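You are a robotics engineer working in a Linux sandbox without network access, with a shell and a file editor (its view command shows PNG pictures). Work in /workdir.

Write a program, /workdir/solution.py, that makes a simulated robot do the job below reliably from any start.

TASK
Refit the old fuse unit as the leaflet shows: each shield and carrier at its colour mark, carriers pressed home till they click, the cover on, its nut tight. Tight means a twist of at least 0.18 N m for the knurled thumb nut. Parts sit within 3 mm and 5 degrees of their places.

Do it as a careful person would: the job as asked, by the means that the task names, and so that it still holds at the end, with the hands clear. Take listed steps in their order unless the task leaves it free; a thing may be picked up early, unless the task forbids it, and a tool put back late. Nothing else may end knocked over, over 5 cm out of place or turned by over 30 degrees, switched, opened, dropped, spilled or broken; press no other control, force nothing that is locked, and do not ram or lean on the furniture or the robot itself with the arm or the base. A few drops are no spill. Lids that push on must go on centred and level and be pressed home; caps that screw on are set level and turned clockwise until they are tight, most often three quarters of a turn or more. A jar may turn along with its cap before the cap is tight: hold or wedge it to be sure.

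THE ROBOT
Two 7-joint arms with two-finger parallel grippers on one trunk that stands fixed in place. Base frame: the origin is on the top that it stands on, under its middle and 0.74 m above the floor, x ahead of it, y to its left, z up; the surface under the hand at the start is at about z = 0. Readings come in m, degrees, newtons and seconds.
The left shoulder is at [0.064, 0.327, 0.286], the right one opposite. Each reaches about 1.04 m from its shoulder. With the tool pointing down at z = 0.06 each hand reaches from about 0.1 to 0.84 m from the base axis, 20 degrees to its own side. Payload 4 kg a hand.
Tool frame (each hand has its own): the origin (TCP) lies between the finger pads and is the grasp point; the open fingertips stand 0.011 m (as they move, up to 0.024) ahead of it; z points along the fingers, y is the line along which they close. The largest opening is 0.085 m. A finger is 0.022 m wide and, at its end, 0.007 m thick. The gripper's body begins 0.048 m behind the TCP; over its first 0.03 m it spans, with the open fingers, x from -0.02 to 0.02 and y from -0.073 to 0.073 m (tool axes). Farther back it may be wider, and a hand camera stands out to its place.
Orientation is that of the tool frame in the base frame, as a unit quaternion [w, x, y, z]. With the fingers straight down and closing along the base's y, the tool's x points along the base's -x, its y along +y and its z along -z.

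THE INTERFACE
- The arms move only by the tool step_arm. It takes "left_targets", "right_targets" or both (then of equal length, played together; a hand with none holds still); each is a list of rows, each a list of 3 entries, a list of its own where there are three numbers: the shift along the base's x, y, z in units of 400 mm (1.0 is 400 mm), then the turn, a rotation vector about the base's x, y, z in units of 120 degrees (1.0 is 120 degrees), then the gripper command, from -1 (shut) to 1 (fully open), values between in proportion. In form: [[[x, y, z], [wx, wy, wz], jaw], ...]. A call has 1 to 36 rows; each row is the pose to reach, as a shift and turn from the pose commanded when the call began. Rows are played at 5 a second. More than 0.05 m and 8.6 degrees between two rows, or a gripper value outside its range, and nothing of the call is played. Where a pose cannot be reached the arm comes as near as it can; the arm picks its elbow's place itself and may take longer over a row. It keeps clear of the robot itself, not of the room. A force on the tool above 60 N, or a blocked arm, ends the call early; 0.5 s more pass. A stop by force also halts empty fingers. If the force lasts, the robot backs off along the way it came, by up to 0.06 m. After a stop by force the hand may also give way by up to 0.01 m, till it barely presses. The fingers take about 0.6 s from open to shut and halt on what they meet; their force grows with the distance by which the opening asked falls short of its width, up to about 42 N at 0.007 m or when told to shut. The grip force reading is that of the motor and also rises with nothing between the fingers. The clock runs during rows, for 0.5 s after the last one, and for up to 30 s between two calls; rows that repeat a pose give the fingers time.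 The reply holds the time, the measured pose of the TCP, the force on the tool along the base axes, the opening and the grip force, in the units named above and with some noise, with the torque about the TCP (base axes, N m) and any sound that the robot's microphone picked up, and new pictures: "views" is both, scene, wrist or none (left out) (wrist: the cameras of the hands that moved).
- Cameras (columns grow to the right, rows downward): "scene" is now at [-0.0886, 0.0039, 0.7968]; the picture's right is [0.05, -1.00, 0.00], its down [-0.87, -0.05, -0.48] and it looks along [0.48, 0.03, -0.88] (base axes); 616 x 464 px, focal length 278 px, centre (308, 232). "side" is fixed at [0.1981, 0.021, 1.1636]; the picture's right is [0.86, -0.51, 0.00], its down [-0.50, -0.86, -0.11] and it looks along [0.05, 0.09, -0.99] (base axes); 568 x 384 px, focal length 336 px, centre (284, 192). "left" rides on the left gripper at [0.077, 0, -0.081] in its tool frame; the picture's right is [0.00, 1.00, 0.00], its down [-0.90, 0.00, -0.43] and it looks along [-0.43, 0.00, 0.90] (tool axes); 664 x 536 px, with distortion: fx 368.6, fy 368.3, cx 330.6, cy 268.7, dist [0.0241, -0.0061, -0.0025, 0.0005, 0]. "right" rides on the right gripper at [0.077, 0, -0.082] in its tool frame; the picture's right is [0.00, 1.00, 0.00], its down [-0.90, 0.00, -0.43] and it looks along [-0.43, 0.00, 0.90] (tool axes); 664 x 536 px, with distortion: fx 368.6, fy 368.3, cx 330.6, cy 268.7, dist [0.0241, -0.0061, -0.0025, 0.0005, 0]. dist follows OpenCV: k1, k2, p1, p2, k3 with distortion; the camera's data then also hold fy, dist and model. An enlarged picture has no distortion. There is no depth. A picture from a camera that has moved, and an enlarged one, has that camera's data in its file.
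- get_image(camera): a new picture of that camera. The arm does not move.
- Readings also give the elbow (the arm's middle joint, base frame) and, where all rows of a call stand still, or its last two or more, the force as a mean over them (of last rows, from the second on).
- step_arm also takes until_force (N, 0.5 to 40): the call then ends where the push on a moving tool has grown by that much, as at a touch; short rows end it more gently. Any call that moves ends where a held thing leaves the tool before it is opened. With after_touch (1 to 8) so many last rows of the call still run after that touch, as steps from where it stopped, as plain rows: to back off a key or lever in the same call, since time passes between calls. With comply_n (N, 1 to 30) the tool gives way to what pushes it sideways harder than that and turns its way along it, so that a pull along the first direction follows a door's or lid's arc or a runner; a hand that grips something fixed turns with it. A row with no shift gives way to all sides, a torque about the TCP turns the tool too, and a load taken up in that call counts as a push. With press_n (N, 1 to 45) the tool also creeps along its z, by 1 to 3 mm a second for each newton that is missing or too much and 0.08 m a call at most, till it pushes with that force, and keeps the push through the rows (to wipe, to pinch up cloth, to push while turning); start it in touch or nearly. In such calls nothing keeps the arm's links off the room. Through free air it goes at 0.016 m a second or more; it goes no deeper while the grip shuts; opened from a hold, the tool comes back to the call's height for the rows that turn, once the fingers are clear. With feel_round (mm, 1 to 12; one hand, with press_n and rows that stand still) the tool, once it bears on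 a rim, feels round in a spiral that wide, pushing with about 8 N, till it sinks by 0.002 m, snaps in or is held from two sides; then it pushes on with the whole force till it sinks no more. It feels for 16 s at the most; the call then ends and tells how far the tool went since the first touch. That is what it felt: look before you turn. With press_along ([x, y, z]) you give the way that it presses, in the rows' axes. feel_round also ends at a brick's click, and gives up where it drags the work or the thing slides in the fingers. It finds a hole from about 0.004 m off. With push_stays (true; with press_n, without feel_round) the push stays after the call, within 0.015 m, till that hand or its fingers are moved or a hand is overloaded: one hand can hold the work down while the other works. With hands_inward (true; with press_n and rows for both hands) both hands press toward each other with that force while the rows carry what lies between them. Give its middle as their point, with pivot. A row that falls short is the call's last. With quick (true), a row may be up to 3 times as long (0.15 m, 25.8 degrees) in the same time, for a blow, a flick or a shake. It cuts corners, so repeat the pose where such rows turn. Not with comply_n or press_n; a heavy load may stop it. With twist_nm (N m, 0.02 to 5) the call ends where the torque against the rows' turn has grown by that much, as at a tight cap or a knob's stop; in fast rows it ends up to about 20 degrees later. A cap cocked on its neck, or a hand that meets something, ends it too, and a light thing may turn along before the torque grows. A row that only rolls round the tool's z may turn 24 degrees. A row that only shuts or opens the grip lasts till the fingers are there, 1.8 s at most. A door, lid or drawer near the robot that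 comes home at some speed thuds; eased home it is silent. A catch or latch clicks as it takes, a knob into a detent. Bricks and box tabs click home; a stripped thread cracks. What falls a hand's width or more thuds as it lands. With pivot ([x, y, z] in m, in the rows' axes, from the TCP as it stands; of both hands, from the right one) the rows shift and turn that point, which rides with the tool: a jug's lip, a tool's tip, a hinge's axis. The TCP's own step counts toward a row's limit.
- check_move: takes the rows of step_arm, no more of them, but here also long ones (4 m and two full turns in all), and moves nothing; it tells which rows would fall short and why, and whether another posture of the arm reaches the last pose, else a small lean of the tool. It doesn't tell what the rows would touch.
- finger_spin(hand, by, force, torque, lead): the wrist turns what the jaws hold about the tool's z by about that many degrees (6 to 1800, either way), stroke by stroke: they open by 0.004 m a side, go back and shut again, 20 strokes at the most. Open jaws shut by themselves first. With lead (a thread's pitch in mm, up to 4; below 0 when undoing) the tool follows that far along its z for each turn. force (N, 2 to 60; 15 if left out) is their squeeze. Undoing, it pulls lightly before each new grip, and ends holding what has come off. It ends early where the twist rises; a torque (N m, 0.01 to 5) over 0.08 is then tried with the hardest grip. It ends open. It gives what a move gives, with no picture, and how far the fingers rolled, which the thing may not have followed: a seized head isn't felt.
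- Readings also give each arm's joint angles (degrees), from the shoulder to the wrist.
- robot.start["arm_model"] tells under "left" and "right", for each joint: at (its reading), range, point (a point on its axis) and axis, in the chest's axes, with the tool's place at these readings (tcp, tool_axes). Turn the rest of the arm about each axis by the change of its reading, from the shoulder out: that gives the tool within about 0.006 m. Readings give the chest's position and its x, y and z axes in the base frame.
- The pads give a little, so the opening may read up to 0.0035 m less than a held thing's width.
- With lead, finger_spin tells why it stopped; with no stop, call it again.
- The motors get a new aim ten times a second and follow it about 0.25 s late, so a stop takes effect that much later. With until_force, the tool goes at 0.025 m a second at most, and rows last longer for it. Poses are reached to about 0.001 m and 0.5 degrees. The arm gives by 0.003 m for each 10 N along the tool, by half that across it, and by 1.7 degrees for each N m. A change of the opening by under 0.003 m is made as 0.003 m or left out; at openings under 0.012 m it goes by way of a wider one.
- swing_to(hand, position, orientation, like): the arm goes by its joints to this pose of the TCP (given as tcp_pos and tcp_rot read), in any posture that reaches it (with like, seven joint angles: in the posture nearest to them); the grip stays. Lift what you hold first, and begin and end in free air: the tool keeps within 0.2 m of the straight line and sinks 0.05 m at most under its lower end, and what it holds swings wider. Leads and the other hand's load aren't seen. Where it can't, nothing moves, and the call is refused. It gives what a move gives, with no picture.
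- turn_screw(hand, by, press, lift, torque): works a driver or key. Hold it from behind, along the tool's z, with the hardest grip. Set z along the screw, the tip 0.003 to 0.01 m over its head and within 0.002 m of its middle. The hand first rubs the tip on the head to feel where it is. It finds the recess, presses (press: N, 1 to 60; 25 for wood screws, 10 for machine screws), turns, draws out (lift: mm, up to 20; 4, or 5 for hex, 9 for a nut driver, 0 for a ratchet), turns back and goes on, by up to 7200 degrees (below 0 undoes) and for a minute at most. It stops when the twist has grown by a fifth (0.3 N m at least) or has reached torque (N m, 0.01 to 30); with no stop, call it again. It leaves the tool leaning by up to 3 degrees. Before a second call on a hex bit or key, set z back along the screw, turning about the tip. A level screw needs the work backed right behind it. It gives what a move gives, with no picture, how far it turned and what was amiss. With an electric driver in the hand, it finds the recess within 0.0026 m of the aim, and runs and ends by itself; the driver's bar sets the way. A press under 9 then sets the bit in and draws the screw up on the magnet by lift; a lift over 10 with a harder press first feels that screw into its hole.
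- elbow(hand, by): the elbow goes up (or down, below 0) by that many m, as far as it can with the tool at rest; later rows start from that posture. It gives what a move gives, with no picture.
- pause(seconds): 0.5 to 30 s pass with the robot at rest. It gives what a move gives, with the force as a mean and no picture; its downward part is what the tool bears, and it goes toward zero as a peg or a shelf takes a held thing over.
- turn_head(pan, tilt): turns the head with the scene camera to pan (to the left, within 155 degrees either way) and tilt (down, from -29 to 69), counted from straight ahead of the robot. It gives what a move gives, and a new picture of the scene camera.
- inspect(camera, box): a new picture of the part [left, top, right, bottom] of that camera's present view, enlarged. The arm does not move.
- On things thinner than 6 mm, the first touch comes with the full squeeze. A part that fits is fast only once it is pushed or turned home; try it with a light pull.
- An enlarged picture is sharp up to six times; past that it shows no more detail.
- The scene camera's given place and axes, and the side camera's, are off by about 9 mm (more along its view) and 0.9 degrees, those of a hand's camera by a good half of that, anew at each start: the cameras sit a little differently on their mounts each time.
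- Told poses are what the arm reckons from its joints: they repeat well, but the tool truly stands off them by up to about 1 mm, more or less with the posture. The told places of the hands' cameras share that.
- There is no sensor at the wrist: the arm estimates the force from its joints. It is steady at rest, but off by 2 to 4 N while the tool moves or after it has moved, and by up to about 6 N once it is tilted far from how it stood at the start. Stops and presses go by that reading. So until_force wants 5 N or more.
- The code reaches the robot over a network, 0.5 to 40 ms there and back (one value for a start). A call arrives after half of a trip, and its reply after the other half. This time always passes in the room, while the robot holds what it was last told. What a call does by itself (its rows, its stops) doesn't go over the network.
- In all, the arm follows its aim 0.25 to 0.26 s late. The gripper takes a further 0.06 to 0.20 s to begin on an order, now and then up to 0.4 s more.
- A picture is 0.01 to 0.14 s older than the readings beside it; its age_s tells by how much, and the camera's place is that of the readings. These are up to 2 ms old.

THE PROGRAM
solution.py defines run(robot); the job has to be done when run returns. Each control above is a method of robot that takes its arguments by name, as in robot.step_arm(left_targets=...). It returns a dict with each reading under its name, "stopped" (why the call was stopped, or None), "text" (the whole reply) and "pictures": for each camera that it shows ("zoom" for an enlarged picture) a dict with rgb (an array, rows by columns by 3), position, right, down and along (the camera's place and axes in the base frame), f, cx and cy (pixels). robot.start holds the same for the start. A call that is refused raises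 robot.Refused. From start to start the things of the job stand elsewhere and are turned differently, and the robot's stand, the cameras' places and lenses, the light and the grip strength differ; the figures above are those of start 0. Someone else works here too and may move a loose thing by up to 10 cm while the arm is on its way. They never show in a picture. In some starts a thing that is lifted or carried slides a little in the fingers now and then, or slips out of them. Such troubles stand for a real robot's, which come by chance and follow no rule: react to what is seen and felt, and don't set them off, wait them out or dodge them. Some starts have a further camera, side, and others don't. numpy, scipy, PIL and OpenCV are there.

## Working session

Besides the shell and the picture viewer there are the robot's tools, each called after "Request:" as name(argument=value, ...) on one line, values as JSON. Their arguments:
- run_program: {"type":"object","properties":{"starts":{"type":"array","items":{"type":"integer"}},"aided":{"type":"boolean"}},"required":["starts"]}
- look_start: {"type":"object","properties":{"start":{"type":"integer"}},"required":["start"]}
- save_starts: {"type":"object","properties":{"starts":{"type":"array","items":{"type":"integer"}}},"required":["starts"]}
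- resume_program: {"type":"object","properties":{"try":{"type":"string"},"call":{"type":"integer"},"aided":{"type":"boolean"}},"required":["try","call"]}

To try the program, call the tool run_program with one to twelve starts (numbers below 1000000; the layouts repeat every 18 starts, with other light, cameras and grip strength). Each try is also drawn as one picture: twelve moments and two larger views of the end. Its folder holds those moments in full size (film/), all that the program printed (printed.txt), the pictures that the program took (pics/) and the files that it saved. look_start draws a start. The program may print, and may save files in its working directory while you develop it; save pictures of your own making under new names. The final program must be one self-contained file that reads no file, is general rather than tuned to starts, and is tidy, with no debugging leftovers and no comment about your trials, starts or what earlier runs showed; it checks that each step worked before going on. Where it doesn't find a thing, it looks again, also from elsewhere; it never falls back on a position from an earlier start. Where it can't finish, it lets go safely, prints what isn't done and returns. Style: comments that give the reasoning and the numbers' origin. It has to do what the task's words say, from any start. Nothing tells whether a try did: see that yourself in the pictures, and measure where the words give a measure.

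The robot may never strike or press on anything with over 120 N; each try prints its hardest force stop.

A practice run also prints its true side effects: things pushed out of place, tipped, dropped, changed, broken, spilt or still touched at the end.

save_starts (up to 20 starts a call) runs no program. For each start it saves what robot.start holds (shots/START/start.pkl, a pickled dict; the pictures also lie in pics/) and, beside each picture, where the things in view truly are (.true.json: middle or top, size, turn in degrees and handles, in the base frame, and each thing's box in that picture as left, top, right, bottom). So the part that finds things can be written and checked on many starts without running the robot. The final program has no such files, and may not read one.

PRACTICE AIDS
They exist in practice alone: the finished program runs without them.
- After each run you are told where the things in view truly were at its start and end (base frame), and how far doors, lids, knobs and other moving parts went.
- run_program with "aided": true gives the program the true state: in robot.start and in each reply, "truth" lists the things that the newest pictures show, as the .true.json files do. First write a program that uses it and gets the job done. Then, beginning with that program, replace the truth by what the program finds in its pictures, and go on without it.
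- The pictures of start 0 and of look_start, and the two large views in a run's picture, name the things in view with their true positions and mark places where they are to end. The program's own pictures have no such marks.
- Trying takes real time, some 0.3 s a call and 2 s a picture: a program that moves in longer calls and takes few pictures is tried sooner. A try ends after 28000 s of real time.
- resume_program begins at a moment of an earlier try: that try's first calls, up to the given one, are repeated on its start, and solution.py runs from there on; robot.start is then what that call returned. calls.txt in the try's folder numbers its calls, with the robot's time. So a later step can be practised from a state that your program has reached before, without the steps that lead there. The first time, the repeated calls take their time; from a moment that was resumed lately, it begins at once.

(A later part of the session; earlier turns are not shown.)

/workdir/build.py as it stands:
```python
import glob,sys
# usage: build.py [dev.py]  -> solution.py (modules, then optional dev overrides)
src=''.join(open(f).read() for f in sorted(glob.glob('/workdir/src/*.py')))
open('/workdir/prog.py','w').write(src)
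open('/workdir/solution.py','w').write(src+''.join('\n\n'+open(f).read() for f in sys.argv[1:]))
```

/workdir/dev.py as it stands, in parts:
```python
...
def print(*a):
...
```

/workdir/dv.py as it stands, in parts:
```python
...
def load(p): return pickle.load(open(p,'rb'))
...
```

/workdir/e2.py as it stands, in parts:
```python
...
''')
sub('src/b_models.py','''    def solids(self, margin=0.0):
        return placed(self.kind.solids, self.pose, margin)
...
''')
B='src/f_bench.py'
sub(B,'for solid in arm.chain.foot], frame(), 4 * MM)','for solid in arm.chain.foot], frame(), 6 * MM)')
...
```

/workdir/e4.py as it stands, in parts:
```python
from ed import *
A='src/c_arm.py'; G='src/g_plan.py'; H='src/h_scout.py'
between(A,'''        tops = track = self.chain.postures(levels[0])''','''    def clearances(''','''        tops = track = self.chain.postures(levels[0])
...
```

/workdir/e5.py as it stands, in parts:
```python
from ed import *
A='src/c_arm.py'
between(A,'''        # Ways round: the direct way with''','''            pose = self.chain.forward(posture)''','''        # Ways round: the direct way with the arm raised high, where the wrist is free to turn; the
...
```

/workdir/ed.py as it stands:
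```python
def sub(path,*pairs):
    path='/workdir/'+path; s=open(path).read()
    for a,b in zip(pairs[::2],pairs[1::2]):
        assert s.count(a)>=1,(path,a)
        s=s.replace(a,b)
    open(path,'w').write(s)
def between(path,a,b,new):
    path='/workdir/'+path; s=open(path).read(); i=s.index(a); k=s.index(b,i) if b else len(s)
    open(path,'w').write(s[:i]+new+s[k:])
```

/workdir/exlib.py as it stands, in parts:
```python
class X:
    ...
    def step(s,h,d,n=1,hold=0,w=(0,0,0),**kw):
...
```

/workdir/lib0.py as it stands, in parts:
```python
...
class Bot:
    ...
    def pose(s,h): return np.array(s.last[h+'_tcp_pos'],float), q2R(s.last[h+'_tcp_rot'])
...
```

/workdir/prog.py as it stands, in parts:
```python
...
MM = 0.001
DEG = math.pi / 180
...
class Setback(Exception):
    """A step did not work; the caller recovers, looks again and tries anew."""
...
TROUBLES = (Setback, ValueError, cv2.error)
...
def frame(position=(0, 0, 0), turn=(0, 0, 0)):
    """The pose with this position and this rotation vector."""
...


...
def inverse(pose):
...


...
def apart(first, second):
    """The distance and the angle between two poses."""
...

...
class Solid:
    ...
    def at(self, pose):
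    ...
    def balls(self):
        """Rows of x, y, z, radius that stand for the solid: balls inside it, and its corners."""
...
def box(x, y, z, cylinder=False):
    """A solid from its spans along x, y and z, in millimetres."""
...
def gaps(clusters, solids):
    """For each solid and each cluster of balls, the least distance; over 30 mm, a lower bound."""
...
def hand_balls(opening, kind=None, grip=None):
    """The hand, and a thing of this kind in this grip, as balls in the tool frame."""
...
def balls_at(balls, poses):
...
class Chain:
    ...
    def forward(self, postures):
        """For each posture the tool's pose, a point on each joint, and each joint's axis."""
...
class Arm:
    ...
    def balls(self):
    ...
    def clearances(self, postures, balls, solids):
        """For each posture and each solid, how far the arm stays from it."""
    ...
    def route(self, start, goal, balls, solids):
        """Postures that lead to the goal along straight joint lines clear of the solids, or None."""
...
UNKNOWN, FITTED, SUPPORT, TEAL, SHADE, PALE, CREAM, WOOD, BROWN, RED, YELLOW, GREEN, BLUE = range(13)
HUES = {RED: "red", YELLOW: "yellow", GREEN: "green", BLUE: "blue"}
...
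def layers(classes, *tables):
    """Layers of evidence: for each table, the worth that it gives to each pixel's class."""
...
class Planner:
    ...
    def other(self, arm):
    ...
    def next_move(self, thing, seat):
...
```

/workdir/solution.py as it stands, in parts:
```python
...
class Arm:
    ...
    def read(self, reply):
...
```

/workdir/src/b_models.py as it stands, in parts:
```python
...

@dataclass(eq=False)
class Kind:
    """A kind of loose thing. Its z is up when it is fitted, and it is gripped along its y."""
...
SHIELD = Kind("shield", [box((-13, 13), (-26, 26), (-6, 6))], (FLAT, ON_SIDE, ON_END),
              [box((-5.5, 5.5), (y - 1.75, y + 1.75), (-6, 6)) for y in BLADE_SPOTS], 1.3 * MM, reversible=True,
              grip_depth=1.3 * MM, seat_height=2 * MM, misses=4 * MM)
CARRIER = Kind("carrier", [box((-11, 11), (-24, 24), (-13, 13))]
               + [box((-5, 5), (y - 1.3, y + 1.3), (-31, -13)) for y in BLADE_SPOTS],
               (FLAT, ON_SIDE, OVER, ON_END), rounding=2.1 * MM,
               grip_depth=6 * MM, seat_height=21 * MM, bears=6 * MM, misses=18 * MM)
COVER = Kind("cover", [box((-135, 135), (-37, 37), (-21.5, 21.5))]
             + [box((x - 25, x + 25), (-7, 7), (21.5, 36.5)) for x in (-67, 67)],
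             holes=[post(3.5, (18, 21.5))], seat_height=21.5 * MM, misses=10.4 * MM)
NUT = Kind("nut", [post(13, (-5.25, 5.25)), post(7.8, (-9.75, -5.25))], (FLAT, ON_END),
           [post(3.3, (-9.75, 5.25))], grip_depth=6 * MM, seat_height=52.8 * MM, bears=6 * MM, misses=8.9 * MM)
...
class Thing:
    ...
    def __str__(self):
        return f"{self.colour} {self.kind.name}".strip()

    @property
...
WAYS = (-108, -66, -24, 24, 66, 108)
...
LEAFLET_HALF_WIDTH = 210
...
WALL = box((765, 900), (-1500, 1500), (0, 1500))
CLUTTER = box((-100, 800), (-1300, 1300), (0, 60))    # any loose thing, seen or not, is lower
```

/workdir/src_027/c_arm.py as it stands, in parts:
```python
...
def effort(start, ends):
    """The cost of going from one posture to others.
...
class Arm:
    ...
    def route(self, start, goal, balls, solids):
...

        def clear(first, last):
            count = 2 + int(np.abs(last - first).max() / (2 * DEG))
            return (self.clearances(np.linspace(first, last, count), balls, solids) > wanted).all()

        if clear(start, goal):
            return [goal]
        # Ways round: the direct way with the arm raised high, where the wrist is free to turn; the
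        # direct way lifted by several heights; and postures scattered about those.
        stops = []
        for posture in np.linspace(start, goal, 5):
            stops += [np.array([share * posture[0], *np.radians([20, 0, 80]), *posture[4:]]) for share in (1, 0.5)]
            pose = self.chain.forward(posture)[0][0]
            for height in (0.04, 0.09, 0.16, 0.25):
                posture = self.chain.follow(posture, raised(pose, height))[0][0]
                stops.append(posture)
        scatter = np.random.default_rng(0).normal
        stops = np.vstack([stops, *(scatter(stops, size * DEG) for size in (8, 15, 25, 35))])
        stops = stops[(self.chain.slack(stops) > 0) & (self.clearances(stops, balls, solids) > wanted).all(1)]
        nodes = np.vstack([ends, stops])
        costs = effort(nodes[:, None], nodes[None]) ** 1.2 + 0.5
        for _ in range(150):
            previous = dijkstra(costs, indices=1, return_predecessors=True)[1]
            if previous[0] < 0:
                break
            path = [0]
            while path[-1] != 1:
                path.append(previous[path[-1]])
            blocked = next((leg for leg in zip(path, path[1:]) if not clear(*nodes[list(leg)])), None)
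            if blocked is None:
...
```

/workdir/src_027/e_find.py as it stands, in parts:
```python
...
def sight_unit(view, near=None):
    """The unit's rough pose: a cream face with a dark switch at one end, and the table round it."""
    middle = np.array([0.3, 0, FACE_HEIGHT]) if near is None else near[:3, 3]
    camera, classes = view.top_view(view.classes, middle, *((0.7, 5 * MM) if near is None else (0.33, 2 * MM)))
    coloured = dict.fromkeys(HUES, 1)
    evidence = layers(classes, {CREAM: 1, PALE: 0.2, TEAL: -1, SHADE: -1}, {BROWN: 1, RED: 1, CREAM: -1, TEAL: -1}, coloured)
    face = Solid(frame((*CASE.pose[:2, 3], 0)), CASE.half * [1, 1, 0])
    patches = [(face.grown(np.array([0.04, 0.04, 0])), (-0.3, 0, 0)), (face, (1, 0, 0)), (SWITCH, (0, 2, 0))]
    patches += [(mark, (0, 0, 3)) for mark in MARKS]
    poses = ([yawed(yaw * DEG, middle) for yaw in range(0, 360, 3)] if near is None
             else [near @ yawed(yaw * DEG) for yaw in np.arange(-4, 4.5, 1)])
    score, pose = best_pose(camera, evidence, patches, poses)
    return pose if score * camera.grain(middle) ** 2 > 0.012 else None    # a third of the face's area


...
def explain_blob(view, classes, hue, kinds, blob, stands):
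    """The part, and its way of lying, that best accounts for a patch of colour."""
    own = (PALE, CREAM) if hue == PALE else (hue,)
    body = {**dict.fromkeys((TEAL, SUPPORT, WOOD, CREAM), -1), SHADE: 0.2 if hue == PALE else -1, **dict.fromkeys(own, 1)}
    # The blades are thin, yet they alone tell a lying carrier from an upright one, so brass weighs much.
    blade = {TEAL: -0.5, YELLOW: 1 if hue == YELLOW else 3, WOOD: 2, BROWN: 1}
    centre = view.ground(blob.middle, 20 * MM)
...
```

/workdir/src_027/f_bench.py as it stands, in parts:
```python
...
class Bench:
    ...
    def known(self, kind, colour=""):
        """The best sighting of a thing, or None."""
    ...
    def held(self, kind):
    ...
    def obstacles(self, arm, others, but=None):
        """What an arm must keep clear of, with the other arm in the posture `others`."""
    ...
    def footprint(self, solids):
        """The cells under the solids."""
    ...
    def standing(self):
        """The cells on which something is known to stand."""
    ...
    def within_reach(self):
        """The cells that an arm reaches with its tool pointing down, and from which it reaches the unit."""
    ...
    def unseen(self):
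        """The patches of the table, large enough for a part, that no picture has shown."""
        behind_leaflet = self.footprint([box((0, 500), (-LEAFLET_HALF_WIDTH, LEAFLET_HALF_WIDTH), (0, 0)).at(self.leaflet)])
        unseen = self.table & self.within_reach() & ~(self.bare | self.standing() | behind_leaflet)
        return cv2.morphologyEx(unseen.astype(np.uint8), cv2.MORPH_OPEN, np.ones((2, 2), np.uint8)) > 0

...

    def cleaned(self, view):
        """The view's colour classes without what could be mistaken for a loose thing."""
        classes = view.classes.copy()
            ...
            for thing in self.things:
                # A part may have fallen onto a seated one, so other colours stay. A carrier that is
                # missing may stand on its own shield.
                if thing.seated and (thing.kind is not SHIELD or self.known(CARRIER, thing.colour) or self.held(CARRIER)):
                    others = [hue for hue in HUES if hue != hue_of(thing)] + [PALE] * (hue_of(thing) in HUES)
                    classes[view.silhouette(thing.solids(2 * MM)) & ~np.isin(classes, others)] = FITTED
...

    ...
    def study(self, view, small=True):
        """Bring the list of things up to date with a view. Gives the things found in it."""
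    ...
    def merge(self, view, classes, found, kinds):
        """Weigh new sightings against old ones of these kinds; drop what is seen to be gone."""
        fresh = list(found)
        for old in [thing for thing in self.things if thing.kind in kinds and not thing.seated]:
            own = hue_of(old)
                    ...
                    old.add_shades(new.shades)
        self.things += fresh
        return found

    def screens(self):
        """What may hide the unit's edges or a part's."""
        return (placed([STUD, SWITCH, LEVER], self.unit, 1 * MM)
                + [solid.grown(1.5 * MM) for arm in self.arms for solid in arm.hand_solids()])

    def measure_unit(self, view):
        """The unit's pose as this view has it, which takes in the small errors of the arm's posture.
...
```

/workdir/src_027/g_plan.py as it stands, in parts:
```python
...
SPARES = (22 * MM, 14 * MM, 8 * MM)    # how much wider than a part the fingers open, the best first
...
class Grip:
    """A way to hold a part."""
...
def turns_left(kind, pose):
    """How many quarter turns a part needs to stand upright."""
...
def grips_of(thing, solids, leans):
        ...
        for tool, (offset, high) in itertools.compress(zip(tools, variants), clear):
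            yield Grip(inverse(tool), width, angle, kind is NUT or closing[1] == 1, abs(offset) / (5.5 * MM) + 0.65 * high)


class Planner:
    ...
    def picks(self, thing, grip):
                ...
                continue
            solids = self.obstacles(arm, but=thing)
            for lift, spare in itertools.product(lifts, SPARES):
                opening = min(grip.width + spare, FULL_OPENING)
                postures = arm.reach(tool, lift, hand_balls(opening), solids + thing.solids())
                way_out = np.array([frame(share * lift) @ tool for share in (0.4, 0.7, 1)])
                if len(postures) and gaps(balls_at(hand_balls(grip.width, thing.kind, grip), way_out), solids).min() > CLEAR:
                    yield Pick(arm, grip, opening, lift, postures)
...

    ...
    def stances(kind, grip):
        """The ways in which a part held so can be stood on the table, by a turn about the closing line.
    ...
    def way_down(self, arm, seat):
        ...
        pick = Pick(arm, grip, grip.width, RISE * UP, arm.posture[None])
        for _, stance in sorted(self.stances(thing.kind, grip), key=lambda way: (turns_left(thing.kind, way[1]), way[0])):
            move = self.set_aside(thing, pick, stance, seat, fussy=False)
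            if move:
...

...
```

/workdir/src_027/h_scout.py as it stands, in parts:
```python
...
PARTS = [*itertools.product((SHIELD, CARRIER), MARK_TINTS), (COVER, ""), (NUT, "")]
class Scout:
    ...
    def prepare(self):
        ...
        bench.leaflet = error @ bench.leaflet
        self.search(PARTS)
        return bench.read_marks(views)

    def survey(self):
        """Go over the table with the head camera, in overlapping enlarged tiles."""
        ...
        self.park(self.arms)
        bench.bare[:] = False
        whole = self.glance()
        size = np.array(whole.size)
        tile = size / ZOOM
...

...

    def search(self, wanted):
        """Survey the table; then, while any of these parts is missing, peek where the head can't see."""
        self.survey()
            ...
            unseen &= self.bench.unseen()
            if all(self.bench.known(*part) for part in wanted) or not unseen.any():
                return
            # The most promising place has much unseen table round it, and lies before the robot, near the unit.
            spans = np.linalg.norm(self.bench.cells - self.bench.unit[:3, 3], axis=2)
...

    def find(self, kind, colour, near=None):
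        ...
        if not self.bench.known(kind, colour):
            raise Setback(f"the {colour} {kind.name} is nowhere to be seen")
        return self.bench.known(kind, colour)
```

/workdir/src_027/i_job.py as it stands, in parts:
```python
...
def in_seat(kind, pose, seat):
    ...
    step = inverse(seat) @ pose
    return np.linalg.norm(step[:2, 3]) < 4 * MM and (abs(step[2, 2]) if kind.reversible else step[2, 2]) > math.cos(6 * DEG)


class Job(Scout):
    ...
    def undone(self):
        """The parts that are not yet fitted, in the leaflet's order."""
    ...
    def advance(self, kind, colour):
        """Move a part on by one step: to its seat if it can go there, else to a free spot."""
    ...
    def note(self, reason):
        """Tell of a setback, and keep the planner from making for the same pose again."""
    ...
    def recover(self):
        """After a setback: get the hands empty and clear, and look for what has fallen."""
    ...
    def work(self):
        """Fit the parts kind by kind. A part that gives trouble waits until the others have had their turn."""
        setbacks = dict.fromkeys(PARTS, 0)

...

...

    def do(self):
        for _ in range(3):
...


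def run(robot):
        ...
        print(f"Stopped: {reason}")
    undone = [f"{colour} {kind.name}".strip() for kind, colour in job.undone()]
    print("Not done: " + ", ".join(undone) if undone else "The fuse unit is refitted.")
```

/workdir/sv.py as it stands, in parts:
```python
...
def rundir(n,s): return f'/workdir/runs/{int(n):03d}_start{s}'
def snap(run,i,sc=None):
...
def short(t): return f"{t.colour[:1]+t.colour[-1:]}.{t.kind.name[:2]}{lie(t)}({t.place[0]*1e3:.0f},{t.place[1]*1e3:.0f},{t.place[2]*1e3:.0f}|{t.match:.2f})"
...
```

```bash
cd /workdir; export OMP_NUM_THREADS=1 OPENBLAS_NUM_THREADS=1; sed -n 213,232p runs/027_start18/log.txt | cut -c1-260; cat pe.py; cat plan_all.sh; cat snap.py
```

```text
[s115 c471 t760] === advance grey carrier
[s116 c472 t760] glance lf[483.2  76.1] 0.1s .hoF(381,-267,10|0.94) .coF(511,414,20|0.72)
[s117 c476 t770] glance lf[483.2  76.1] 0.1s .hoF(381,-267,10|0.95) .coF(510,414,20|0.75)
[s118 c477 t770] study 0.1s .coF(510,413,20|0.81)
[s119 c478 t770] study 0.0s 
[s120 c479 t770] study 0.9s .hoF(380,-268,10|0.70) .coF(510,413,20|0.44) gy.caS(141,-114,11|0.87) we.caF(313,6,63|0.47) we.caS(268,12,53|0.36)
[s121 c480 t770] study 0.5s .hoF(380,-268,10|0.33) gy.caS(141,-114,11|0.90)
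[s122 c481 t770] study 0.2s .hoF(380,-268,10|0.99) gy.caS(141,-114,11|0.87)
[s123 c482 t770] study 0.5s .hoF(380,-268,10|0.60) gy.caS(141,-114,11|0.88)
   plan gy.caS(141,-114,11|0.88) left stage [420. 180.  11.] lean 0 w48 o70 flaw0.0 7.3s
[s124 c486 t790] study 0.3s gy.caS(142,-114,11|0.65)
   plan gy.caS(142,-114,11|0.65) left stage [420. 180.  11.] lean 0 w48 o70 flaw0.0 6.8s
[s125 c493 t806]   taken grey carrier shift [-0.7 -0.   0.2] [-0.1  1.9  0. ] share 0.66 3 w 0.0479
[s126 c495 t808] glance lf[483.2  76.1] 0.0s 
[s127 c498 t811]   load grey carrier shift [ 0.1 -0.1  0.1] [-0. -0. -0.] share 0.78 3 w 0.0479
   lower gap 0.3 off [-0.3  0.5  0.1] [-0.1  0.2  0. ] F [-0.1 -2.   7.3] t 821.5
   let go left [-104.8  124.8  -30.8]
[s128 c507 t825] === advance grey carrier
[s129 c508 t825] glance lf[483.2  76.1] 0.1s .hoF(381,-267,10|0.94) .coF(511,414,20|0.66)
   plan gy.caS(420,180,11|0.65) left stage [420. 300.  11.] lean 0 w48 o70 flaw0.0 12.0s
# perception regression over study snapshots with truth: pe.py tag runs...
from sv import *
from multiprocessing import Pool
NAME={'shield':'fuse shield','carrier':'fuse carrier','nut':'knurled thumb nut'}
def one(run):
    sc=scout_of(run); out=[]
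    for f in sorted(glob.glob(f'{run}/s*_study.pkl')):
        i=int(os.path.basename(f)[1:4]); _,v,d=snap(run,i,sc)
        if not d['truth']: continue
        for t in sc.bench.study(v):
            if t.kind.name not in NAME: continue
            c=carried(t.pose,(t.kind.corners.min(0)+t.kind.corners.max(0))/2)
            e=min([np.linalg.norm(c-np.array(x['centre'])) for x in d['truth'] if x['name']==NAME[t.kind.name]],default=1)
            out.append((run[-11:].strip('/'),i,v.eye[2]>0.7,short(t),t.match,e*1e3))
    return out
if __name__=='__main__':
    runs=[r for n in sys.argv[2:] for r in sorted(glob.glob(f'/workdir/runs/{int(n):03d}_start*'))]
    R=sum(Pool(int(os.environ.get('J',4))).map(one,runs,1),[]); pickle.dump(R,open(f'pe_{sys.argv[1]}.pkl','wb'))
    for head,lim in ((False,5),(True,9)):
        A=[r for r in R if r[2]==head]; B=[r for r in A if r[5]>lim]
        print('head' if head else 'hand',len(A),'bad',len(B),'bad with match>0.5:',sum(r[4]>0.5 for r in B),'mean match of good',round(np.mean([r[4] for r in A if r[5]<=lim]),3))
        if os.environ.get('V'):
            for r in B:
                if r[4]>0.5: print('   ',r[0],r[1],r[3],round(r[5],1))
a=${1:-0}; (timeout 560 python3 t3.py $(seq $a $((a+8))) > v/p1.txt 2>&1 & sleep 1; timeout 560 python3 t3.py $(seq $((a+9)) $((a+17))) > v/p2.txt 2>&1; wait); cat v/p1.txt v/p2.txt | cut -c1-330
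# ---- dev only: snapshots of the program's state
import pickle as _pk, time as _tm
_KINDS={k.name:k for k in (SHIELD,CARRIER,COVER,NUT,HOLDER)}
def _thing_d(t): return (t.kind.name,t.colour,t.pose.copy(),t.match,t.grain,t.seated,t.shades)
def _thing_o(d): return Thing(_KINDS[d[0]],*d[1:])
def bench_d(b):
    return dict(unit=b.unit,leaflet=b.leaflet,things=[_thing_d(t) for t in b.things],table=np.packbits(b.table),bare=np.packbits(b.bare),
      arms=[dict(pose=a.pose,posture=a.posture,opening=a.opening,asked_opening=a.asked_opening,correction=a.correction,mount=a.mount,
                 load=a.load and _thing_d(a.load),grip=a.grip and dict(a.grip.__dict__),extra={k:getattr(a,k) for k in ('unit',) if hasattr(a,k)}) for a in b.arms])
def bench_o(b,d):
    b.unit,b.leaflet,b.things=d['unit'],d['leaflet'],[_thing_o(t) for t in d['things']]
    for k in ('table','bare'): setattr(b,k,np.unpackbits(d[k])[:b.bare.size].reshape(b.bare.shape)>0)
    for a,x in zip(b.arms,d['arms']):
        a.__dict__.update({k:v for k,v in x.items() if k not in('load','grip','extra')}); a.__dict__.update(x['extra'])
        a.load=x['load'] and _thing_o(x['load']); a.grip=x['grip'] and Grip(**{'flaw':0,**x['grip']})
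def view_d(v): return dict(png=cv2.imencode('.png',np.clip(np.rint(v.image),0,255).astype(np.uint8),[cv2.IMWRITE_PNG_COMPRESSION,1])[1],told=v.told,pose=v.pose,lens=v.lens)
def view_o(d):
    v=View.__new__(View); v.image=cv2.imdecode(d['png'],1).astype(np.float32); v.told,v.pose,v.lens=d['told'],d['pose'],d['lens']; v.size=v.image.shape[1::-1]; return v
```

```bash
cd /workdir; export OMP_NUM_THREADS=1 OPENBLAS_NUM_THREADS=1; cat > t24.py <<'E'
from sv import *
for run in sorted(glob.glob('/workdir/runs/02[017]_start*')):
    f=sorted(glob.glob(run+'/s*_advance.pkl'))[0]; d=load(f)
    T=sorted((round(t[3],2),t[1],t[0]) for t in d['bench']['things'])
    print(run[-11:],len(T),[(float(a),b,c) for a,b,c in T[:3]])
E
python3 t24.py; grep -n -B8 -A6 "no clear way" runs/027_start19/log.txt runs/027_start24/log.txt | cut -c1-240
```

```text
020_start10 15 [(0.51, 'red', 'carrier'), (0.54, 'white', 'carrier'), (0.67, 'blue', 'carrier')]
020_start11 15 [(0.69, 'green', 'carrier'), (0.7, '', 'holder'), (0.77, '', 'nut')]
/020_start6 15 [(0.68, '', 'cover'), (0.71, 'grey', 'carrier'), (0.75, 'blue', 'carrier')]
/020_start7 15 [(0.48, 'yellow', 'carrier'), (0.71, 'white', 'carrier'), (0.8199999928474426, '', 'cover')]
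/020_start8 15 [(0.77, 'white', 'shield'), (0.7900000214576721, '', 'cover'), (0.84, 'grey', 'carrier')]
/020_start9 15 [(0.51, 'green', 'carrier'), (0.74, 'red', 'shield'), (0.74, 'white', 'shield')]
021_start12 15 [(0.42, '', 'nut'), (0.42, 'white', 'carrier'), (0.64, '', 'holder')]
021_start13 15 [(0.54, 'blue', 'carrier'), (0.67, '', 'cover'), (0.73, '', 'holder')]
021_start14 15 [(0.7, 'white', 'shield'), (0.82, 'blue', 'carrier'), (0.85, 'grey', 'shield')]
021_start15 16 [(0.48, 'white', 'carrier'), (0.54, 'yellow', 'carrier'), (0.58, '', 'cover')]
021_start16 15 [(0.64, 'green', 'carrier'), (0.69, 'grey', 'carrier'), (0.800000011920929, '', 'cover')]
021_start17 15 [(0.68, 'red', 'carrier'), (0.77, 'grey', 'shield'), (0.8, 'grey', 'carrier')]
027_start18 15 [(0.63, 'green', 'carrier'), (0.75, 'blue', 'carrier'), (0.78, 'grey', 'shield')]
027_start19 15 [(0.77, 'white', 'shield'), (0.8, 'blue', 'carrier'), (0.83, '', 'cover')]
027_start20 15 [(0.71, 'red', 'shield'), (0.74, 'grey', 'carrier'), (0.77, '', 'holder')]
027_start21 15 [(0.62, 'blue', 'carrier'), (0.75, '', 'holder'), (0.8, 'grey', 'carrier')]
027_start22 16 [(0.41, 'white', 'carrier'), (0.7900000214576721, '', 'cover'), (0.8, 'blue', 'carrier')]
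027_start23 15 [(0.67, 'grey', 'shield'), (0.69, '', 'nut'), (0.72, 'blue', 'carrier')]
027_start24 15 [(0.65, '', 'cover'), (0.71, 'grey', 'carrier'), (0.73, 'blue', 'carrier')]
027_start25 15 [(0.48, 'yellow', 'carrier'), (0.66, 'white', 'carrier'), (0.73, 'grey', 'carrier')]
027_start26 15 [(0.8, 'white', 'shield'), (0.85, 'grey', 'shield'), (0.8600000143051147, '', 'cover')]
027_start27 15 [(0.41, 'green', 'carrier'), (0.6, 'red', 'carrier'), (0.75, 'grey', 'carrier')]
027_start28 16 [(0.36, 'white', 'carrier'), (0.6, 'red', 'carrier'), (0.61, 'white', 'carrier')]
027_start29 16 [(0.44, 'white', 'carrier'), (0.63, 'green', 'carrier'), (0.68, '', 'cover')]
runs/027_start19/log.txt-210-[s119 c483 t767]   taken green carrier shift [1.2 1.1 0.3] [ 0.1  2.2 -0.1] share 0.66 3 w 0.048
runs/027_start19/log.txt-211-[s120 c485 t769] glance lf[476.1  29.7] 0.1s .coF(543,388,20|0.69)
runs/027_start19/log.txt-212-[s121 c490 t787]   load green carrier shift [ 0.2 -0.2  3.7] [-0.   1.7  0. ] share 0.72 3 w 0.048
runs/027_start19/log.txt-213-   lower gap 0.6 off [ 0.3 -0.2  0.6] [ 0.   0.2 -0.3] F [-0.1 -3.1  8.6] t 796.6
runs/027_start19/log.txt-214-   let go right [  36.3 -154.9  -10.4]
runs/027_start19/log.txt-215-[s122 c499 t800] === advance green carrier
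runs/027_start19/log.txt-216-[s123 c500 t800] glance lf[476.1  29.7] 0.1s .coF(543,388,20|0.70)
runs/027_start19/log.txt-217-   plan gn.caF(140,140,32|0.87) right FINAL lean 0 w48 o70 flaw0.0 0.2s
runs/027_start19/log.txt:218:Trying again: no clear way for the right arm
runs/027_start19/log.txt-219-[s124 c501 t801] === advance blue carrier
runs/027_start19/log.txt-220-[s125 c502 t801] glance lf[476.1  29.7] 0.1s .coF(543,388,20|0.71)
runs/027_start19/log.txt-221-   plan be.caF(346,-210,34|0.94) right FINAL lean 0 w48 o70 flaw0.0 0.1s
runs/027_start19/log.txt-222-[s126 c505 t810] study 0.5s .hoF(305,-157,10|0.82) be.caF(346,-210,35|0.86) gy.caS(298,-291,11|0.85)
runs/027_start19/log.txt-223-   plan be.caF(346,-210,35|0.86) right FINAL lean 0 w48 o70 flaw0.0 0.2s
runs/027_start19/log.txt-224-[s127 c512 t820]   taken blue carrier shift [0. 0. 0.] [0. 0. 0.] share 0.58 3 w 0.048
--
runs/027_start24/log.txt-77-   unit [ 0.1 -0.  -0.2] [-0.1  0.  -0. ]
runs/027_start24/log.txt-78-   lower gap 0.6 off [0.7 0.2 0.6] [-0.2  0.  -0.1] F [1.2 1.8 7. ] t 311.9
runs/027_start24/log.txt-79-   let go right [107.3  -0.2   2.3]
runs/027_start24/log.txt-80-[s53 c186 t315]   check [-0.4 -0.4 -0.5] [-0.1  0.1 -0.3] 1.0
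runs/027_start24/log.txt-81-   PRESS shield -0.7
runs/027_start24/log.txt-82-[s54 c191 t323] === advance grey shield
runs/027_start24/log.txt-83-[s55 c192 t323] glance lf[499.9   4.6] 0.1s .hoF(384,-392,10|0.78) .coF(426,227,20|0.77)
runs/027_start24/log.txt-84-   plan gy.shF(12,202,6|0.83) right stage [220. 260.   6.] lean 20 w52 o74 flaw0.0 2.7s
runs/027_start24/log.txt:85:Trying again: no clear way for the right arm
runs/027_start24/log.txt-86-[s56 c193 t328] === advance red shield
runs/027_start24/log.txt-87-[s57 c194 t328] glance lf[499.9   4.6] 0.1s .hoF(384,-392,10|0.79) .coF(426,227,20|0.75)
runs/027_start24/log.txt-88-   plan rd.shF(235,382,6|0.69) right stage [220. 260.   6.] lean 10 w52 o74 flaw0.0 0.4s
runs/027_start24/log.txt-89-[s58 c196 t340] study 0.2s rd.shF(235,380,6|0.87)
runs/027_start24/log.txt-90-   plan rd.shF(235,380,6|0.87) right stage [260. 260.   6.] lean 10 w52 o74 flaw0.0 0.5s
runs/027_start24/log.txt-91-[s59 c203 t350]   taken red shield shift [ 0.1 -0.4 -0.1] [ 0.  -0.2 -0.1] share 1.0 3 w 0.052
```

```bash
cd /workdir; export OMP_NUM_THREADS=1 OPENBLAS_NUM_THREADS=1; python3 - <<'E'
from ed import *
sub('src/f_bench.py',
'''        self.things += fresh
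        return found
''','''        self.things += fresh
        self.drop_doubles(0.6)
        return found

    def drop_doubles(self, below):
        """There is one of each part. A second sighting may be its pale twin, but a faint one is a mistake."""
        self.things = [thing for thing in self.things
                       if thing.match > below or thing is self.known(thing.kind, thing.colour)]
''',
'''                # A part may have fallen onto a seated one, so other colours stay. A carrier that is
                # missing may stand on its own shield.
                if thing.seated and (thing.kind is not SHIELD or self.known(CARRIER, thing.colour) or self.held(CARRIER)):
''','''                # A part may have fallen onto a seated one, so other colours stay.
                if thing.seated and not (thing.kind is SHIELD and self.may_bear_carrier(thing)):
''',
'''    def cleaned(self, view):
''','''    def may_bear_carrier(self, shield):
        """Whether a seated shield's own carrier is missing, or lies loose on it."""
        carrier = self.known(CARRIER, shield.colour)
        if carrier is None:
            return shield.colour not in [arm.load.colour for arm in self.arms if arm.load] and self.shields_done()
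        return not carrier.seated and np.linalg.norm(carrier.place - shield.place) < 45 * MM

    def cleaned(self, view):
''')
E
grep -n "held(" src/*.py
cat > t25.py <<'E'
from sv import *
import time
# t25.py run start snap kind colour : route diagnostics
sc,v,d=snap(rundir(sys.argv[1],sys.argv[2]),sys.argv[3]); p=sc.planner; b=sc.bench
K={k.name:k for k in (SHIELD,CARRIER,COVER,NUT)}[sys.argv[4]]; col=sys.argv[5] if len(sys.argv)>5 else ''
a=load(sorted(glob.glob(rundir(sys.argv[1],sys.argv[2])+'/s*_advance.pkl'))[0])
t=b.known(K,col); seat=b.unit@frame((WAYS[a['colours'].index(col)]*MM if col else 0,0,K.seat_height))
m=p.next_move(t,seat); arm=m.pick.arm; arm.opening=m.pick.opening
print(arm.side,np.degrees(arm.posture).round(),np.degrees(m.start).round(),(arm.pose[:3,3]*1e3).round(),(arm.chain.forward(m.start)[0][0][:3,3]*1e3).round())
S=b.obstacles(arm,p.parked[p.other(arm)])+[CLUTTER]
C=arm.clearances(np.array([arm.posture,m.start]),arm.balls(),S)
for r in C:
    for i in np.argsort(r)[:3]: print(round(r[i]*1e3,1),(S[i].pose[:3,3]*1e3).round(),(S[i].half*1e3).round(),end=' | ')
    print()
L=np.linspace(arm.posture,m.start,21); C=arm.clearances(L,arm.balls(),S); print((C.min(1)*1e3).round(),C.argmin(1))
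t0=time.time(); r=arm.route(arm.posture,m.start,arm.balls(),S); print(r and [np.degrees(q).round() for q in r],time.time()-t0)
E
cp src/f_bench.py /tmp/fb.py; cp src_027/f_bench.py src/f_bench.py; python3 build.py; python3 t25.py 27 19 123 carrier green; python3 t25.py 27 24 55 shield grey; cp /tmp/fb.py src/f_bench.py
```

```text
src/f_bench.py:29:    def held(self, kind):
right [  76.   60.  -56.   96. -104.  -98. -157.] [  60.   38.  -32.   95.   24.   54. -101.] [124. 139. 119.] [140. 140. 127.]
12.4 [-55.   0. 425.] [ 31.  31. 340.] | 29.0 [ 55. 360. 494.] [ 93.  93. 285.] | 32.1 [140. 140.  32.] [12. 25. 14.] | 
30.5 [296. 241.  63.] [11. 24. 13.] | 32.3 [-28.   0.  95.] [108.  30.  19.] | 32.9 [295.  67.  44.] [13. 26.  6.] | 
[ 12.   9. -19. -50. -63. -78. -87. -89. -87. -81. -75. -69. -63. -63. -59. -61. -48. -33. -19.  -5.  31.] [ 5 52  9  7 52 52 52 52 52 52 52 52 52 52 52 52 52 52 52 52 34]
None 0.7235891819000244
right [  43.   15.    4.  126.   -2.   39. -128.] [  63.   61.  -75.  102.  -96.  -75. -103.] [ 296. -134.  138.] [  9. 198. 107.]
35.4 [296.  -1.  44.] [13. 26.  6.] | 37.6 [350.   0. -50.] [ 450. 1300.   50.] | 51.0 [-115.    0.  800.] [91. 96. 86.] | 
9.1 [-55.   0. 425.] [ 31.  31. 340.] | 21.8 [ 55. 360. 494.] [ 93.  93. 285.] | 28.8 [350.   0.  30.] [ 450. 1300.   30.] | 
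[ 35.  48.  31.  45.  30.  35.  30.  33.  36.  25.   5. -10. -26. -41. -50. -47. -33. -22. -15.   1.   9.] [50  6 15 30 10 10  4 19  4 52 52 52  7  7  7  7  7 52 52 52  5]
None 1.559105396270752
```

```bash
cd /workdir; export OMP_NUM_THREADS=1 OPENBLAS_NUM_THREADS=1; python3 - <<'E'
from ed import *
sub('src/f_bench.py',
'''        if carrier is None:
            return shield.colour not in [arm.load.colour for arm in self.arms if arm.load] and self.shields_done()
''','''        if carrier is None:
            return not any(arm.load for arm in self.arms)
''','''    def held(self, kind):
        return any(arm.load and arm.load.kind is kind for arm in self.arms)

''','')
sub('src/c_arm.py',
'''        # direct way lifted by several heights; and postures scattered about those.
        stops = []
''','''        # direct way lifted by several heights; and postures scattered about those and about the ends.
        stops = []
''',
'''        stops = np.vstack([stops, *(scatter(stops, size * DEG) for size in (8, 15, 25, 35))])
''','''        stops = np.vstack([stops, *(scatter([*stops, *ends.repeat(10, 0)], size * DEG) for size in (8, 15, 25, 35))])
''',
'''        costs = effort(nodes[:, None], nodes[None]) ** 1.2 + 0.5
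''','''        # A short way for the tool is also a low one, so that a load that slips doesn't fall far.
        tools = self.chain.forward(nodes)[0][:, :3, 3]
        costs = effort(nodes[:, None], nodes[None]) ** 1.2 + 0.5 + 5 * np.linalg.norm(tools[:, None] - tools, axis=2)
''')
E
python3 build.py; python3 t25.py 27 19 123 carrier green | tail -1; python3 t25.py 27 24 55 shield grey | tail -1
```

```text
[array([  78.,   57.,  -36.,   93., -113.,  -97., -157.]), array([  20.,  -23.,  -61.,  136.,  -17.,    3., -144.]), array([  60.,   38.,  -32.,   95.,   24.,   54., -101.])] 1.6221327781677246
[array([  36.,   51.,  -75.,  106., -112.,  -70., -102.]), array([  60.,   64.,  -86.,   98., -110.,  -71.,  -93.]), array([  62.,   62.,  -74.,   93., -108.,  -74.,  -90.])] 1.2865095138549805
```

```bash
cd /workdir; export OMP_NUM_THREADS=1 OPENBLAS_NUM_THREADS=1; python3 - <<'E'
from ed import *
sub('src/f_bench.py',
'''        if carrier is None:
            return not any(arm.load for arm in self.arms)
        return not carrier.seated and np.linalg.norm(carrier.place - shield.place) < 45 * MM
''','''        return carrier is None or (not carrier.seated and np.linalg.norm(carrier.place - shield.place) < 45 * MM)
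''',
'''        fresh = list(found)
''','''        fresh = [new for new in found if not any(
            old.seated and old.kind is new.kind and np.linalg.norm(new.place - old.place) < 8 * MM for old in self.things)]
''')
sub('src/h_scout.py',
'''        bench.bare[:] = False
''','''        bench.bare[:] = False
        bench.drop_doubles(math.inf)
''',
'''        self.search(PARTS)
''','''        self.search(PARTS, least_match=0)
''',
'''    def search(self, wanted):
''','''    def search(self, wanted, least_match=0.5):
''',
'''            if all(self.bench.known(*part) for part in wanted) or not unseen.any():
                return
''','''            sightings = [self.bench.known(*part) for part in wanted]
            if all(thing and thing.match > least_match for thing in sightings) or not unseen.any():
                return
''')
between('src/i_job.py','''        setbacks = dict.fromkeys(PARTS, 0)''','''    def do(self):''','''        moves, setbacks = dict.fromkeys(PARTS, 0), dict.fromkeys(PARTS, 0)

        def remoteness(part):
            """How far a part lies from the hand that is at work."""
            thing = self.bench.known(*part)
            arm = max(self.arms, key=lambda each: effort(each.posture, self.planner.parked[each]))
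            return np.linalg.norm(thing.place - arm.pose[:3, 3]) if thing else math.inf

        while undone := self.undone():
            part = min((part for part in undone if part[0] is undone[0][0]),
                       key=lambda part: (setbacks[part], remoteness(part)))
            if setbacks[part] > 8:
                return
            try:
                if setbacks[part] > 1:
                    self.survey()
                self.advance(*part)
                # No part takes more than four moves, unless something on the table has been misread.
                moves[part] += 1
                if moves[part] > 3 and part in self.undone():
                    raise Setback(f"the {name_of(*part)} gets no nearer to its seat")
            except TROUBLES as reason:
                self.note(reason)
                setbacks[part] += 1
                self.recover()

''')
sub('src/i_job.py','''    undone = [f"{colour} {kind.name}".strip() for kind, colour in job.undone()]
''','''    undone = [name_of(*part) for part in job.undone()]
''')
sub('src/b_models.py','''        return f"{self.colour} {self.kind.name}".strip()
''','''        return name_of(self.kind, self.colour)
''','''@dataclass(eq=False)
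class Thing:''','''def name_of(kind, colour):
    return f"{colour} {kind.name}".strip()


@dataclass(eq=False)
class Thing:''')
sub('src/h_scout.py','''f"the {colour} {kind.name} is nowhere''','''f"the {name_of(kind, colour)} is nowhere''')
E
python3 --version; python3 build.py
cat > t26.py <<'E'
from sv import *
sc,v,d=snap(rundir(27,18),120); b=sc.bench
print([short(t) for t in b.study(v)]); print([short(t) for t in b.things if not t.seated])
E
python3 t26.py; cat t3.py | head -40
```

```text
Python 3.13.15
['.hoF(380,-268,10|0.70)', '.coF(510,413,20|0.44)', 'gy.caS(141,-114,11|0.87)', 'we.caF(313,6,63|0.47)', 'we.caS(268,12,53|0.36)']
['.nuF(197,-419,10|0.99)', '.hoF(381,-266,10|0.82)', '.coF(510,413,20|0.81)', 'gy.caS(141,-114,11|0.87)']
from dv import *
class R:
    Refused=KeyError
UY={0:.0755,1:.1755,2:-.1245,3:.0755,4:.1755,5:-.2245,6:-.0245,7:-.1245,8:.1755,9:.2755,10:-.1245,11:-.2245,12:-.1245,13:-.1245,14:.1755,15:-.2245,16:-.0245,17:.0755}
def setup(s):
    r=R(); r.start=shot(s%18); arms=[Arm(r,h) for h in ('left','right')]; b=Bench(arms)
    b.unit=yawed(-90*DEG,(.2955,UY[s%18],.042)); T=truth(s%18 if s%18!=7 else 25)
    b.table=(b.cells[...,0]>-.08)&(b.cells[...,0]<.72)&(np.abs(b.cells[...,1]-UY[s%18])<.75); b.bare=b.table.copy()
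    for t in T:
        n=t['name']; y=t['yaw']*DEG
        if 'leaf' in n: b.leaflet=yawed(y+90*DEG,(*t['centre'][:2],0))@frame((-.0965,0,0)); continue
        k={'fuse shield':SHIELD,'fuse carrier':CARRIER,'fuse cover':COVER,'carrier holder':HOLDER}.get(n,NUT)
        P=yawed(y,t['centre'])
        if k is CARRIER: P=(P@ON_SIDE if t['tilt']>45 else P)@frame((0,0,.009))
        if k is COVER: P[2,3]=.0215
        b.things.append(Thing(k,'',P,1))
    if s>=18:  # fuzz: shove every loose thing by up to 10 cm, turn it
        g=np.random.default_rng(s)
        for t in b.things:
            if t.kind is HOLDER or (t.kind is CARRIER and t.place[2]>.033): continue
            for _ in range(50):
                d=g.uniform(-.07,.07,2); P=frame(t.place+[*d,0])@yawed(g.uniform(-1,1)*(.4 if t.kind is COVER else 3.2))@frame(-t.place)@t.pose
                if t.kind is CARRIER and g.random()<.15: P=CARRIER.resting(yawed(g.uniform(0,6))@CARRIER.rests[g.integers(2,4)],*P[:2,3],0)
                c=np.vstack([x.balls() for x in placed(t.kind.solids,P)])
                if c[:,0].min()>0 and gaps(c[None],b.surroundings(t)[1:]).min()>.012: t.pose=P; break
    return b,Planner(b)
if __name__=='__main__':
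  for s in map(int,sys.argv[1:]):
    b,p=setup(s); out=[]; TT=0; T0=time.time()
    for a in b.arms: a.posture=p.parked[a]; a.pose=a.chain.forward(a.posture)[0][0]
    for k in (SHIELD,CARRIER,COVER,NUT):
      todo=[(i,t,0) for i,t in enumerate([t for t in b.things if t.kind is k])]
      while todo:
            i,t,again=todo.pop(0)
            seat=b.unit@frame((WAYS[i]*MM if k in (SHIELD,CARRIER) else 0,0,k.seat_height)); o=k.name[:2]+':'
            for n in range(5):
                t0=time.time()
                try: m=p.next_move(t,seat)
                except Setback as e:
                    o+=(' FAIL%s'%t.place[:2]) if again else 'wait'
```

```bash
cd /workdir; export OMP_NUM_THREADS=1 OPENBLAS_NUM_THREADS=1; nproc; python3 build.py; wc -l solution.py; awk 'length>120{print FILENAME": "FNR": "length}' src/*.py; python3 - <<'E'
import ast,re,collections
s=open('/workdir/solution.py').read(); t=ast.parse(s)
words=collections.Counter(re.findall(r'[A-Za-z_][A-Za-z_0-9]*',re.sub(r'(?s)""".*?"""|#[^\n]*','',s)))
names=set()
for n in ast.walk(t):
    if isinstance(n,(ast.FunctionDef,ast.ClassDef)): names.add(n.name)
    if isinstance(n,ast.Name) and isinstance(n.ctx,ast.Store): names.add(n.id)
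    if isinstance(n,ast.Attribute) and isinstance(n.ctx,ast.Store): names.add(n.attr)
    if isinstance(n,ast.arg): names.add(n.arg)
    if isinstance(n,ast.alias): names.add(n.asname or n.name)
print([n for n in names if words[n]<2])
# unused locals/args
for f in ast.walk(t):
    if isinstance(f,ast.FunctionDef):
        st={n.id for n in ast.walk(f) if isinstance(n,ast.Name) and isinstance(n.ctx,ast.Store)}|{a.arg for a in f.args.args}
        ld={n.id for n in ast.walk(f) if isinstance(n,ast.Name) and isinstance(n.ctx,ast.Load)}
        u=st-ld-{'_','self'}
        if u: print(f.name,u)
E
bash plan_all.sh 0
```

```text
1
2293 solution.py
src/e_find.py: 10: 125
src/e_find.py: 174: 122
src/f_bench.py: 75: 124
src/f_bench.py: 194: 123
src/g_plan.py: 79: 123
src/g_plan.py: 123: 125
src/g_plan.py: 264: 122
src/i_job.py: 13: 124
['__str__']
0 213 20s R(l40/)<8R L<8 L(l10)L | L(l20)R(l50){6s}R R(l50)R | | nu:L(l10/)L |
1 239 16s R(l30w/)R L(l20)L L<8 | R(l30)R L(l0)L(l50)L R(l60/)R R(l0w)R(l40)R | | nu:L(l20/)L |
2 180 8s | R(l40)R R(l0w)R(l50)R R(l50)R R(l0w)R | | |
3 179 7s R(l30w/)R L(l30/)L | L(l50)L R(l50)R | | |
4 186 14s R(l10)R L(l30/)L | L(l40)L L(l20)L | | nu:R(l20)R |
5 182 10s R(l10w)R | R(l20)R R(l50/)R R(l30)R | | |
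6 174 7s L(l20/)L R(l10)R L(l20)L | R(l50)R R(l50)R | | |
7 201 29s R(l10)R | R(l20w)R(l50){11s}R{6s} R(l40)R R(l50)R R(l50)R | | |
8 189 15s R(l10/)R L(l10/)L L<14 | L(l50)L R(l20)R R(l50)R | | nu:L(l10/)L |
9 201 11s R(l20/)L L(l20)L L(l10)L | L(l30/)L(l40)L L(l50)L | | |
10 190 17s R(l50/)<14R | L(l10)L L(l50){8s}L R(l30)R R(l30)R | | |
11 180 12s | R(l50)R R(l0w){6s}R(l40)R | | |
12 187 11s | R(l20)R R(l20)R R(l0)R(l50)R | | |
13 234 143s | R(l0w){80s}R{40s} R(l30w/)R(l50)R R(l40)R(l40){5s}R{8s} R(l50)R R<8 | | |
14 208 19s L(l30/)L L(l10)L L<8 | L(l10)L(l50){8s}L L(l0)R(l50/)R R(l50)R | | |
15 180 10s | R(l0)R(l50)R R(l50)R R(l50)R | | |
16 247 20s L(l10)L L(l40/)L L(l40)L | L(l30){5s}L L(l40)L R(l50)<14R L(l10)L R(l10)R R(l20)R | | |
17 179 16s R(l10/)R | L(l40){7s}L L(l50)L R(l50)R | | |
```

```bash
cd /workdir; export OMP_NUM_THREADS=1 OPENBLAS_NUM_THREADS=1; python3 - <<'E'
from ed import *
sub('src/e_find.py',
'''    coloured = dict.fromkeys(HUES, 1)
    evidence = layers(classes, {CREAM: 1, PALE: 0.2, TEAL: -1, SHADE: -1}, {BROWN: 1, RED: 1, CREAM: -1, TEAL: -1}, coloured)
''','''    evidence = layers(classes, {CREAM: 1, PALE: 0.2, TEAL: -1, SHADE: -1}, {BROWN: 1, RED: 1, CREAM: -1, TEAL: -1},
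                      dict.fromkeys(HUES, 1))
''',
'''    body = {**dict.fromkeys((TEAL, SUPPORT, WOOD, CREAM), -1), SHADE: 0.2 if hue == PALE else -1, **dict.fromkeys(own, 1)}
''','''    body = {TEAL: -1, SUPPORT: -1, WOOD: -1, CREAM: -1, SHADE: 0.2 if hue == PALE else -1, **dict.fromkeys(own, 1)}
''')
sub('src/f_bench.py',
'''        behind_leaflet = self.footprint([box((0, 500), (-LEAFLET_HALF_WIDTH, LEAFLET_HALF_WIDTH), (0, 0)).at(self.leaflet)])
        unseen = self.table & self.within_reach() & ~(self.bare | self.standing() | behind_leaflet)
''','''        behind_leaflet = box((0, 500), (-LEAFLET_HALF_WIDTH, LEAFLET_HALF_WIDTH), (0, 0)).at(self.leaflet)
        unseen = self.table & self.within_reach() & ~(self.bare | self.standing() | self.footprint([behind_leaflet]))
''',
'''        fresh = [new for new in found if not any(
            old.seated and old.kind is new.kind and np.linalg.norm(new.place - old.place) < 8 * MM for old in self.things)]
''','''        seated = [thing for thing in self.things if thing.seated]
        fresh = [new for new in found
                 if not any(old.kind is new.kind and apart(old.pose, new.pose)[0] < 8 * MM for old in seated)]
''')
sub('src/g_plan.py',
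'''            yield Grip(inverse(tool), width, angle, kind is NUT or closing[1] == 1, abs(offset) / (5.5 * MM) + 0.65 * high)
''','''            flaw = abs(offset) / (5.5 * MM) + 0.65 * high
            yield Grip(inverse(tool), width, angle, kind is NUT or closing[1] == 1, flaw)
''',
'''            solids = self.obstacles(arm, but=thing)
            for lift, spare in itertools.product(lifts, SPARES):
''','''            solids, loaded = self.obstacles(arm, but=thing), hand_balls(grip.width, thing.kind, grip)
            for lift, spare in itertools.product(lifts, SPARES):
''',
'''gaps(balls_at(hand_balls(grip.width, thing.kind, grip), way_out), solids)''','''gaps(balls_at(loaded, way_out), solids)''',
'''        for _, stance in sorted(self.stances(thing.kind, grip), key=lambda way: (turns_left(thing.kind, way[1]), way[0])):
''','''        ways = sorted(self.stances(thing.kind, grip), key=lambda way: (turns_left(thing.kind, way[1]), way[0]))
        for _, stance in ways:
''')
sub('src/i_job.py',
'''    return np.linalg.norm(step[:2, 3]) < 4 * MM and (abs(step[2, 2]) if kind.reversible else step[2, 2]) > math.cos(6 * DEG)
''','''    upright = abs(step[2, 2]) if kind.reversible else step[2, 2]
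    return np.linalg.norm(step[:2, 3]) < 4 * MM and upright > math.cos(6 * DEG)
''')
E
awk 'length>120{print FILENAME": "FNR": "length}' src/*.py; python3 build.py; python3 t26.py; python3 t3.py 3 6; python3 build.py snap.py dev.py
```

```text
['.hoF(380,-268,10|0.70)', '.coF(510,413,20|0.44)', 'gy.caS(141,-114,11|0.87)', 'we.caF(313,6,63|0.47)', 'we.caS(268,12,53|0.36)']
['.nuF(197,-419,10|0.99)', '.hoF(381,-266,10|0.82)', '.coF(510,413,20|0.81)', 'gy.caS(141,-114,11|0.87)']
3 179 8s R(l30w/)R L(l30/)L | L(l50)L R(l50)R | | |
6 174 7s L(l20/)L R(l10)R L(l20)L | R(l50)R R(l50)R | | |
```

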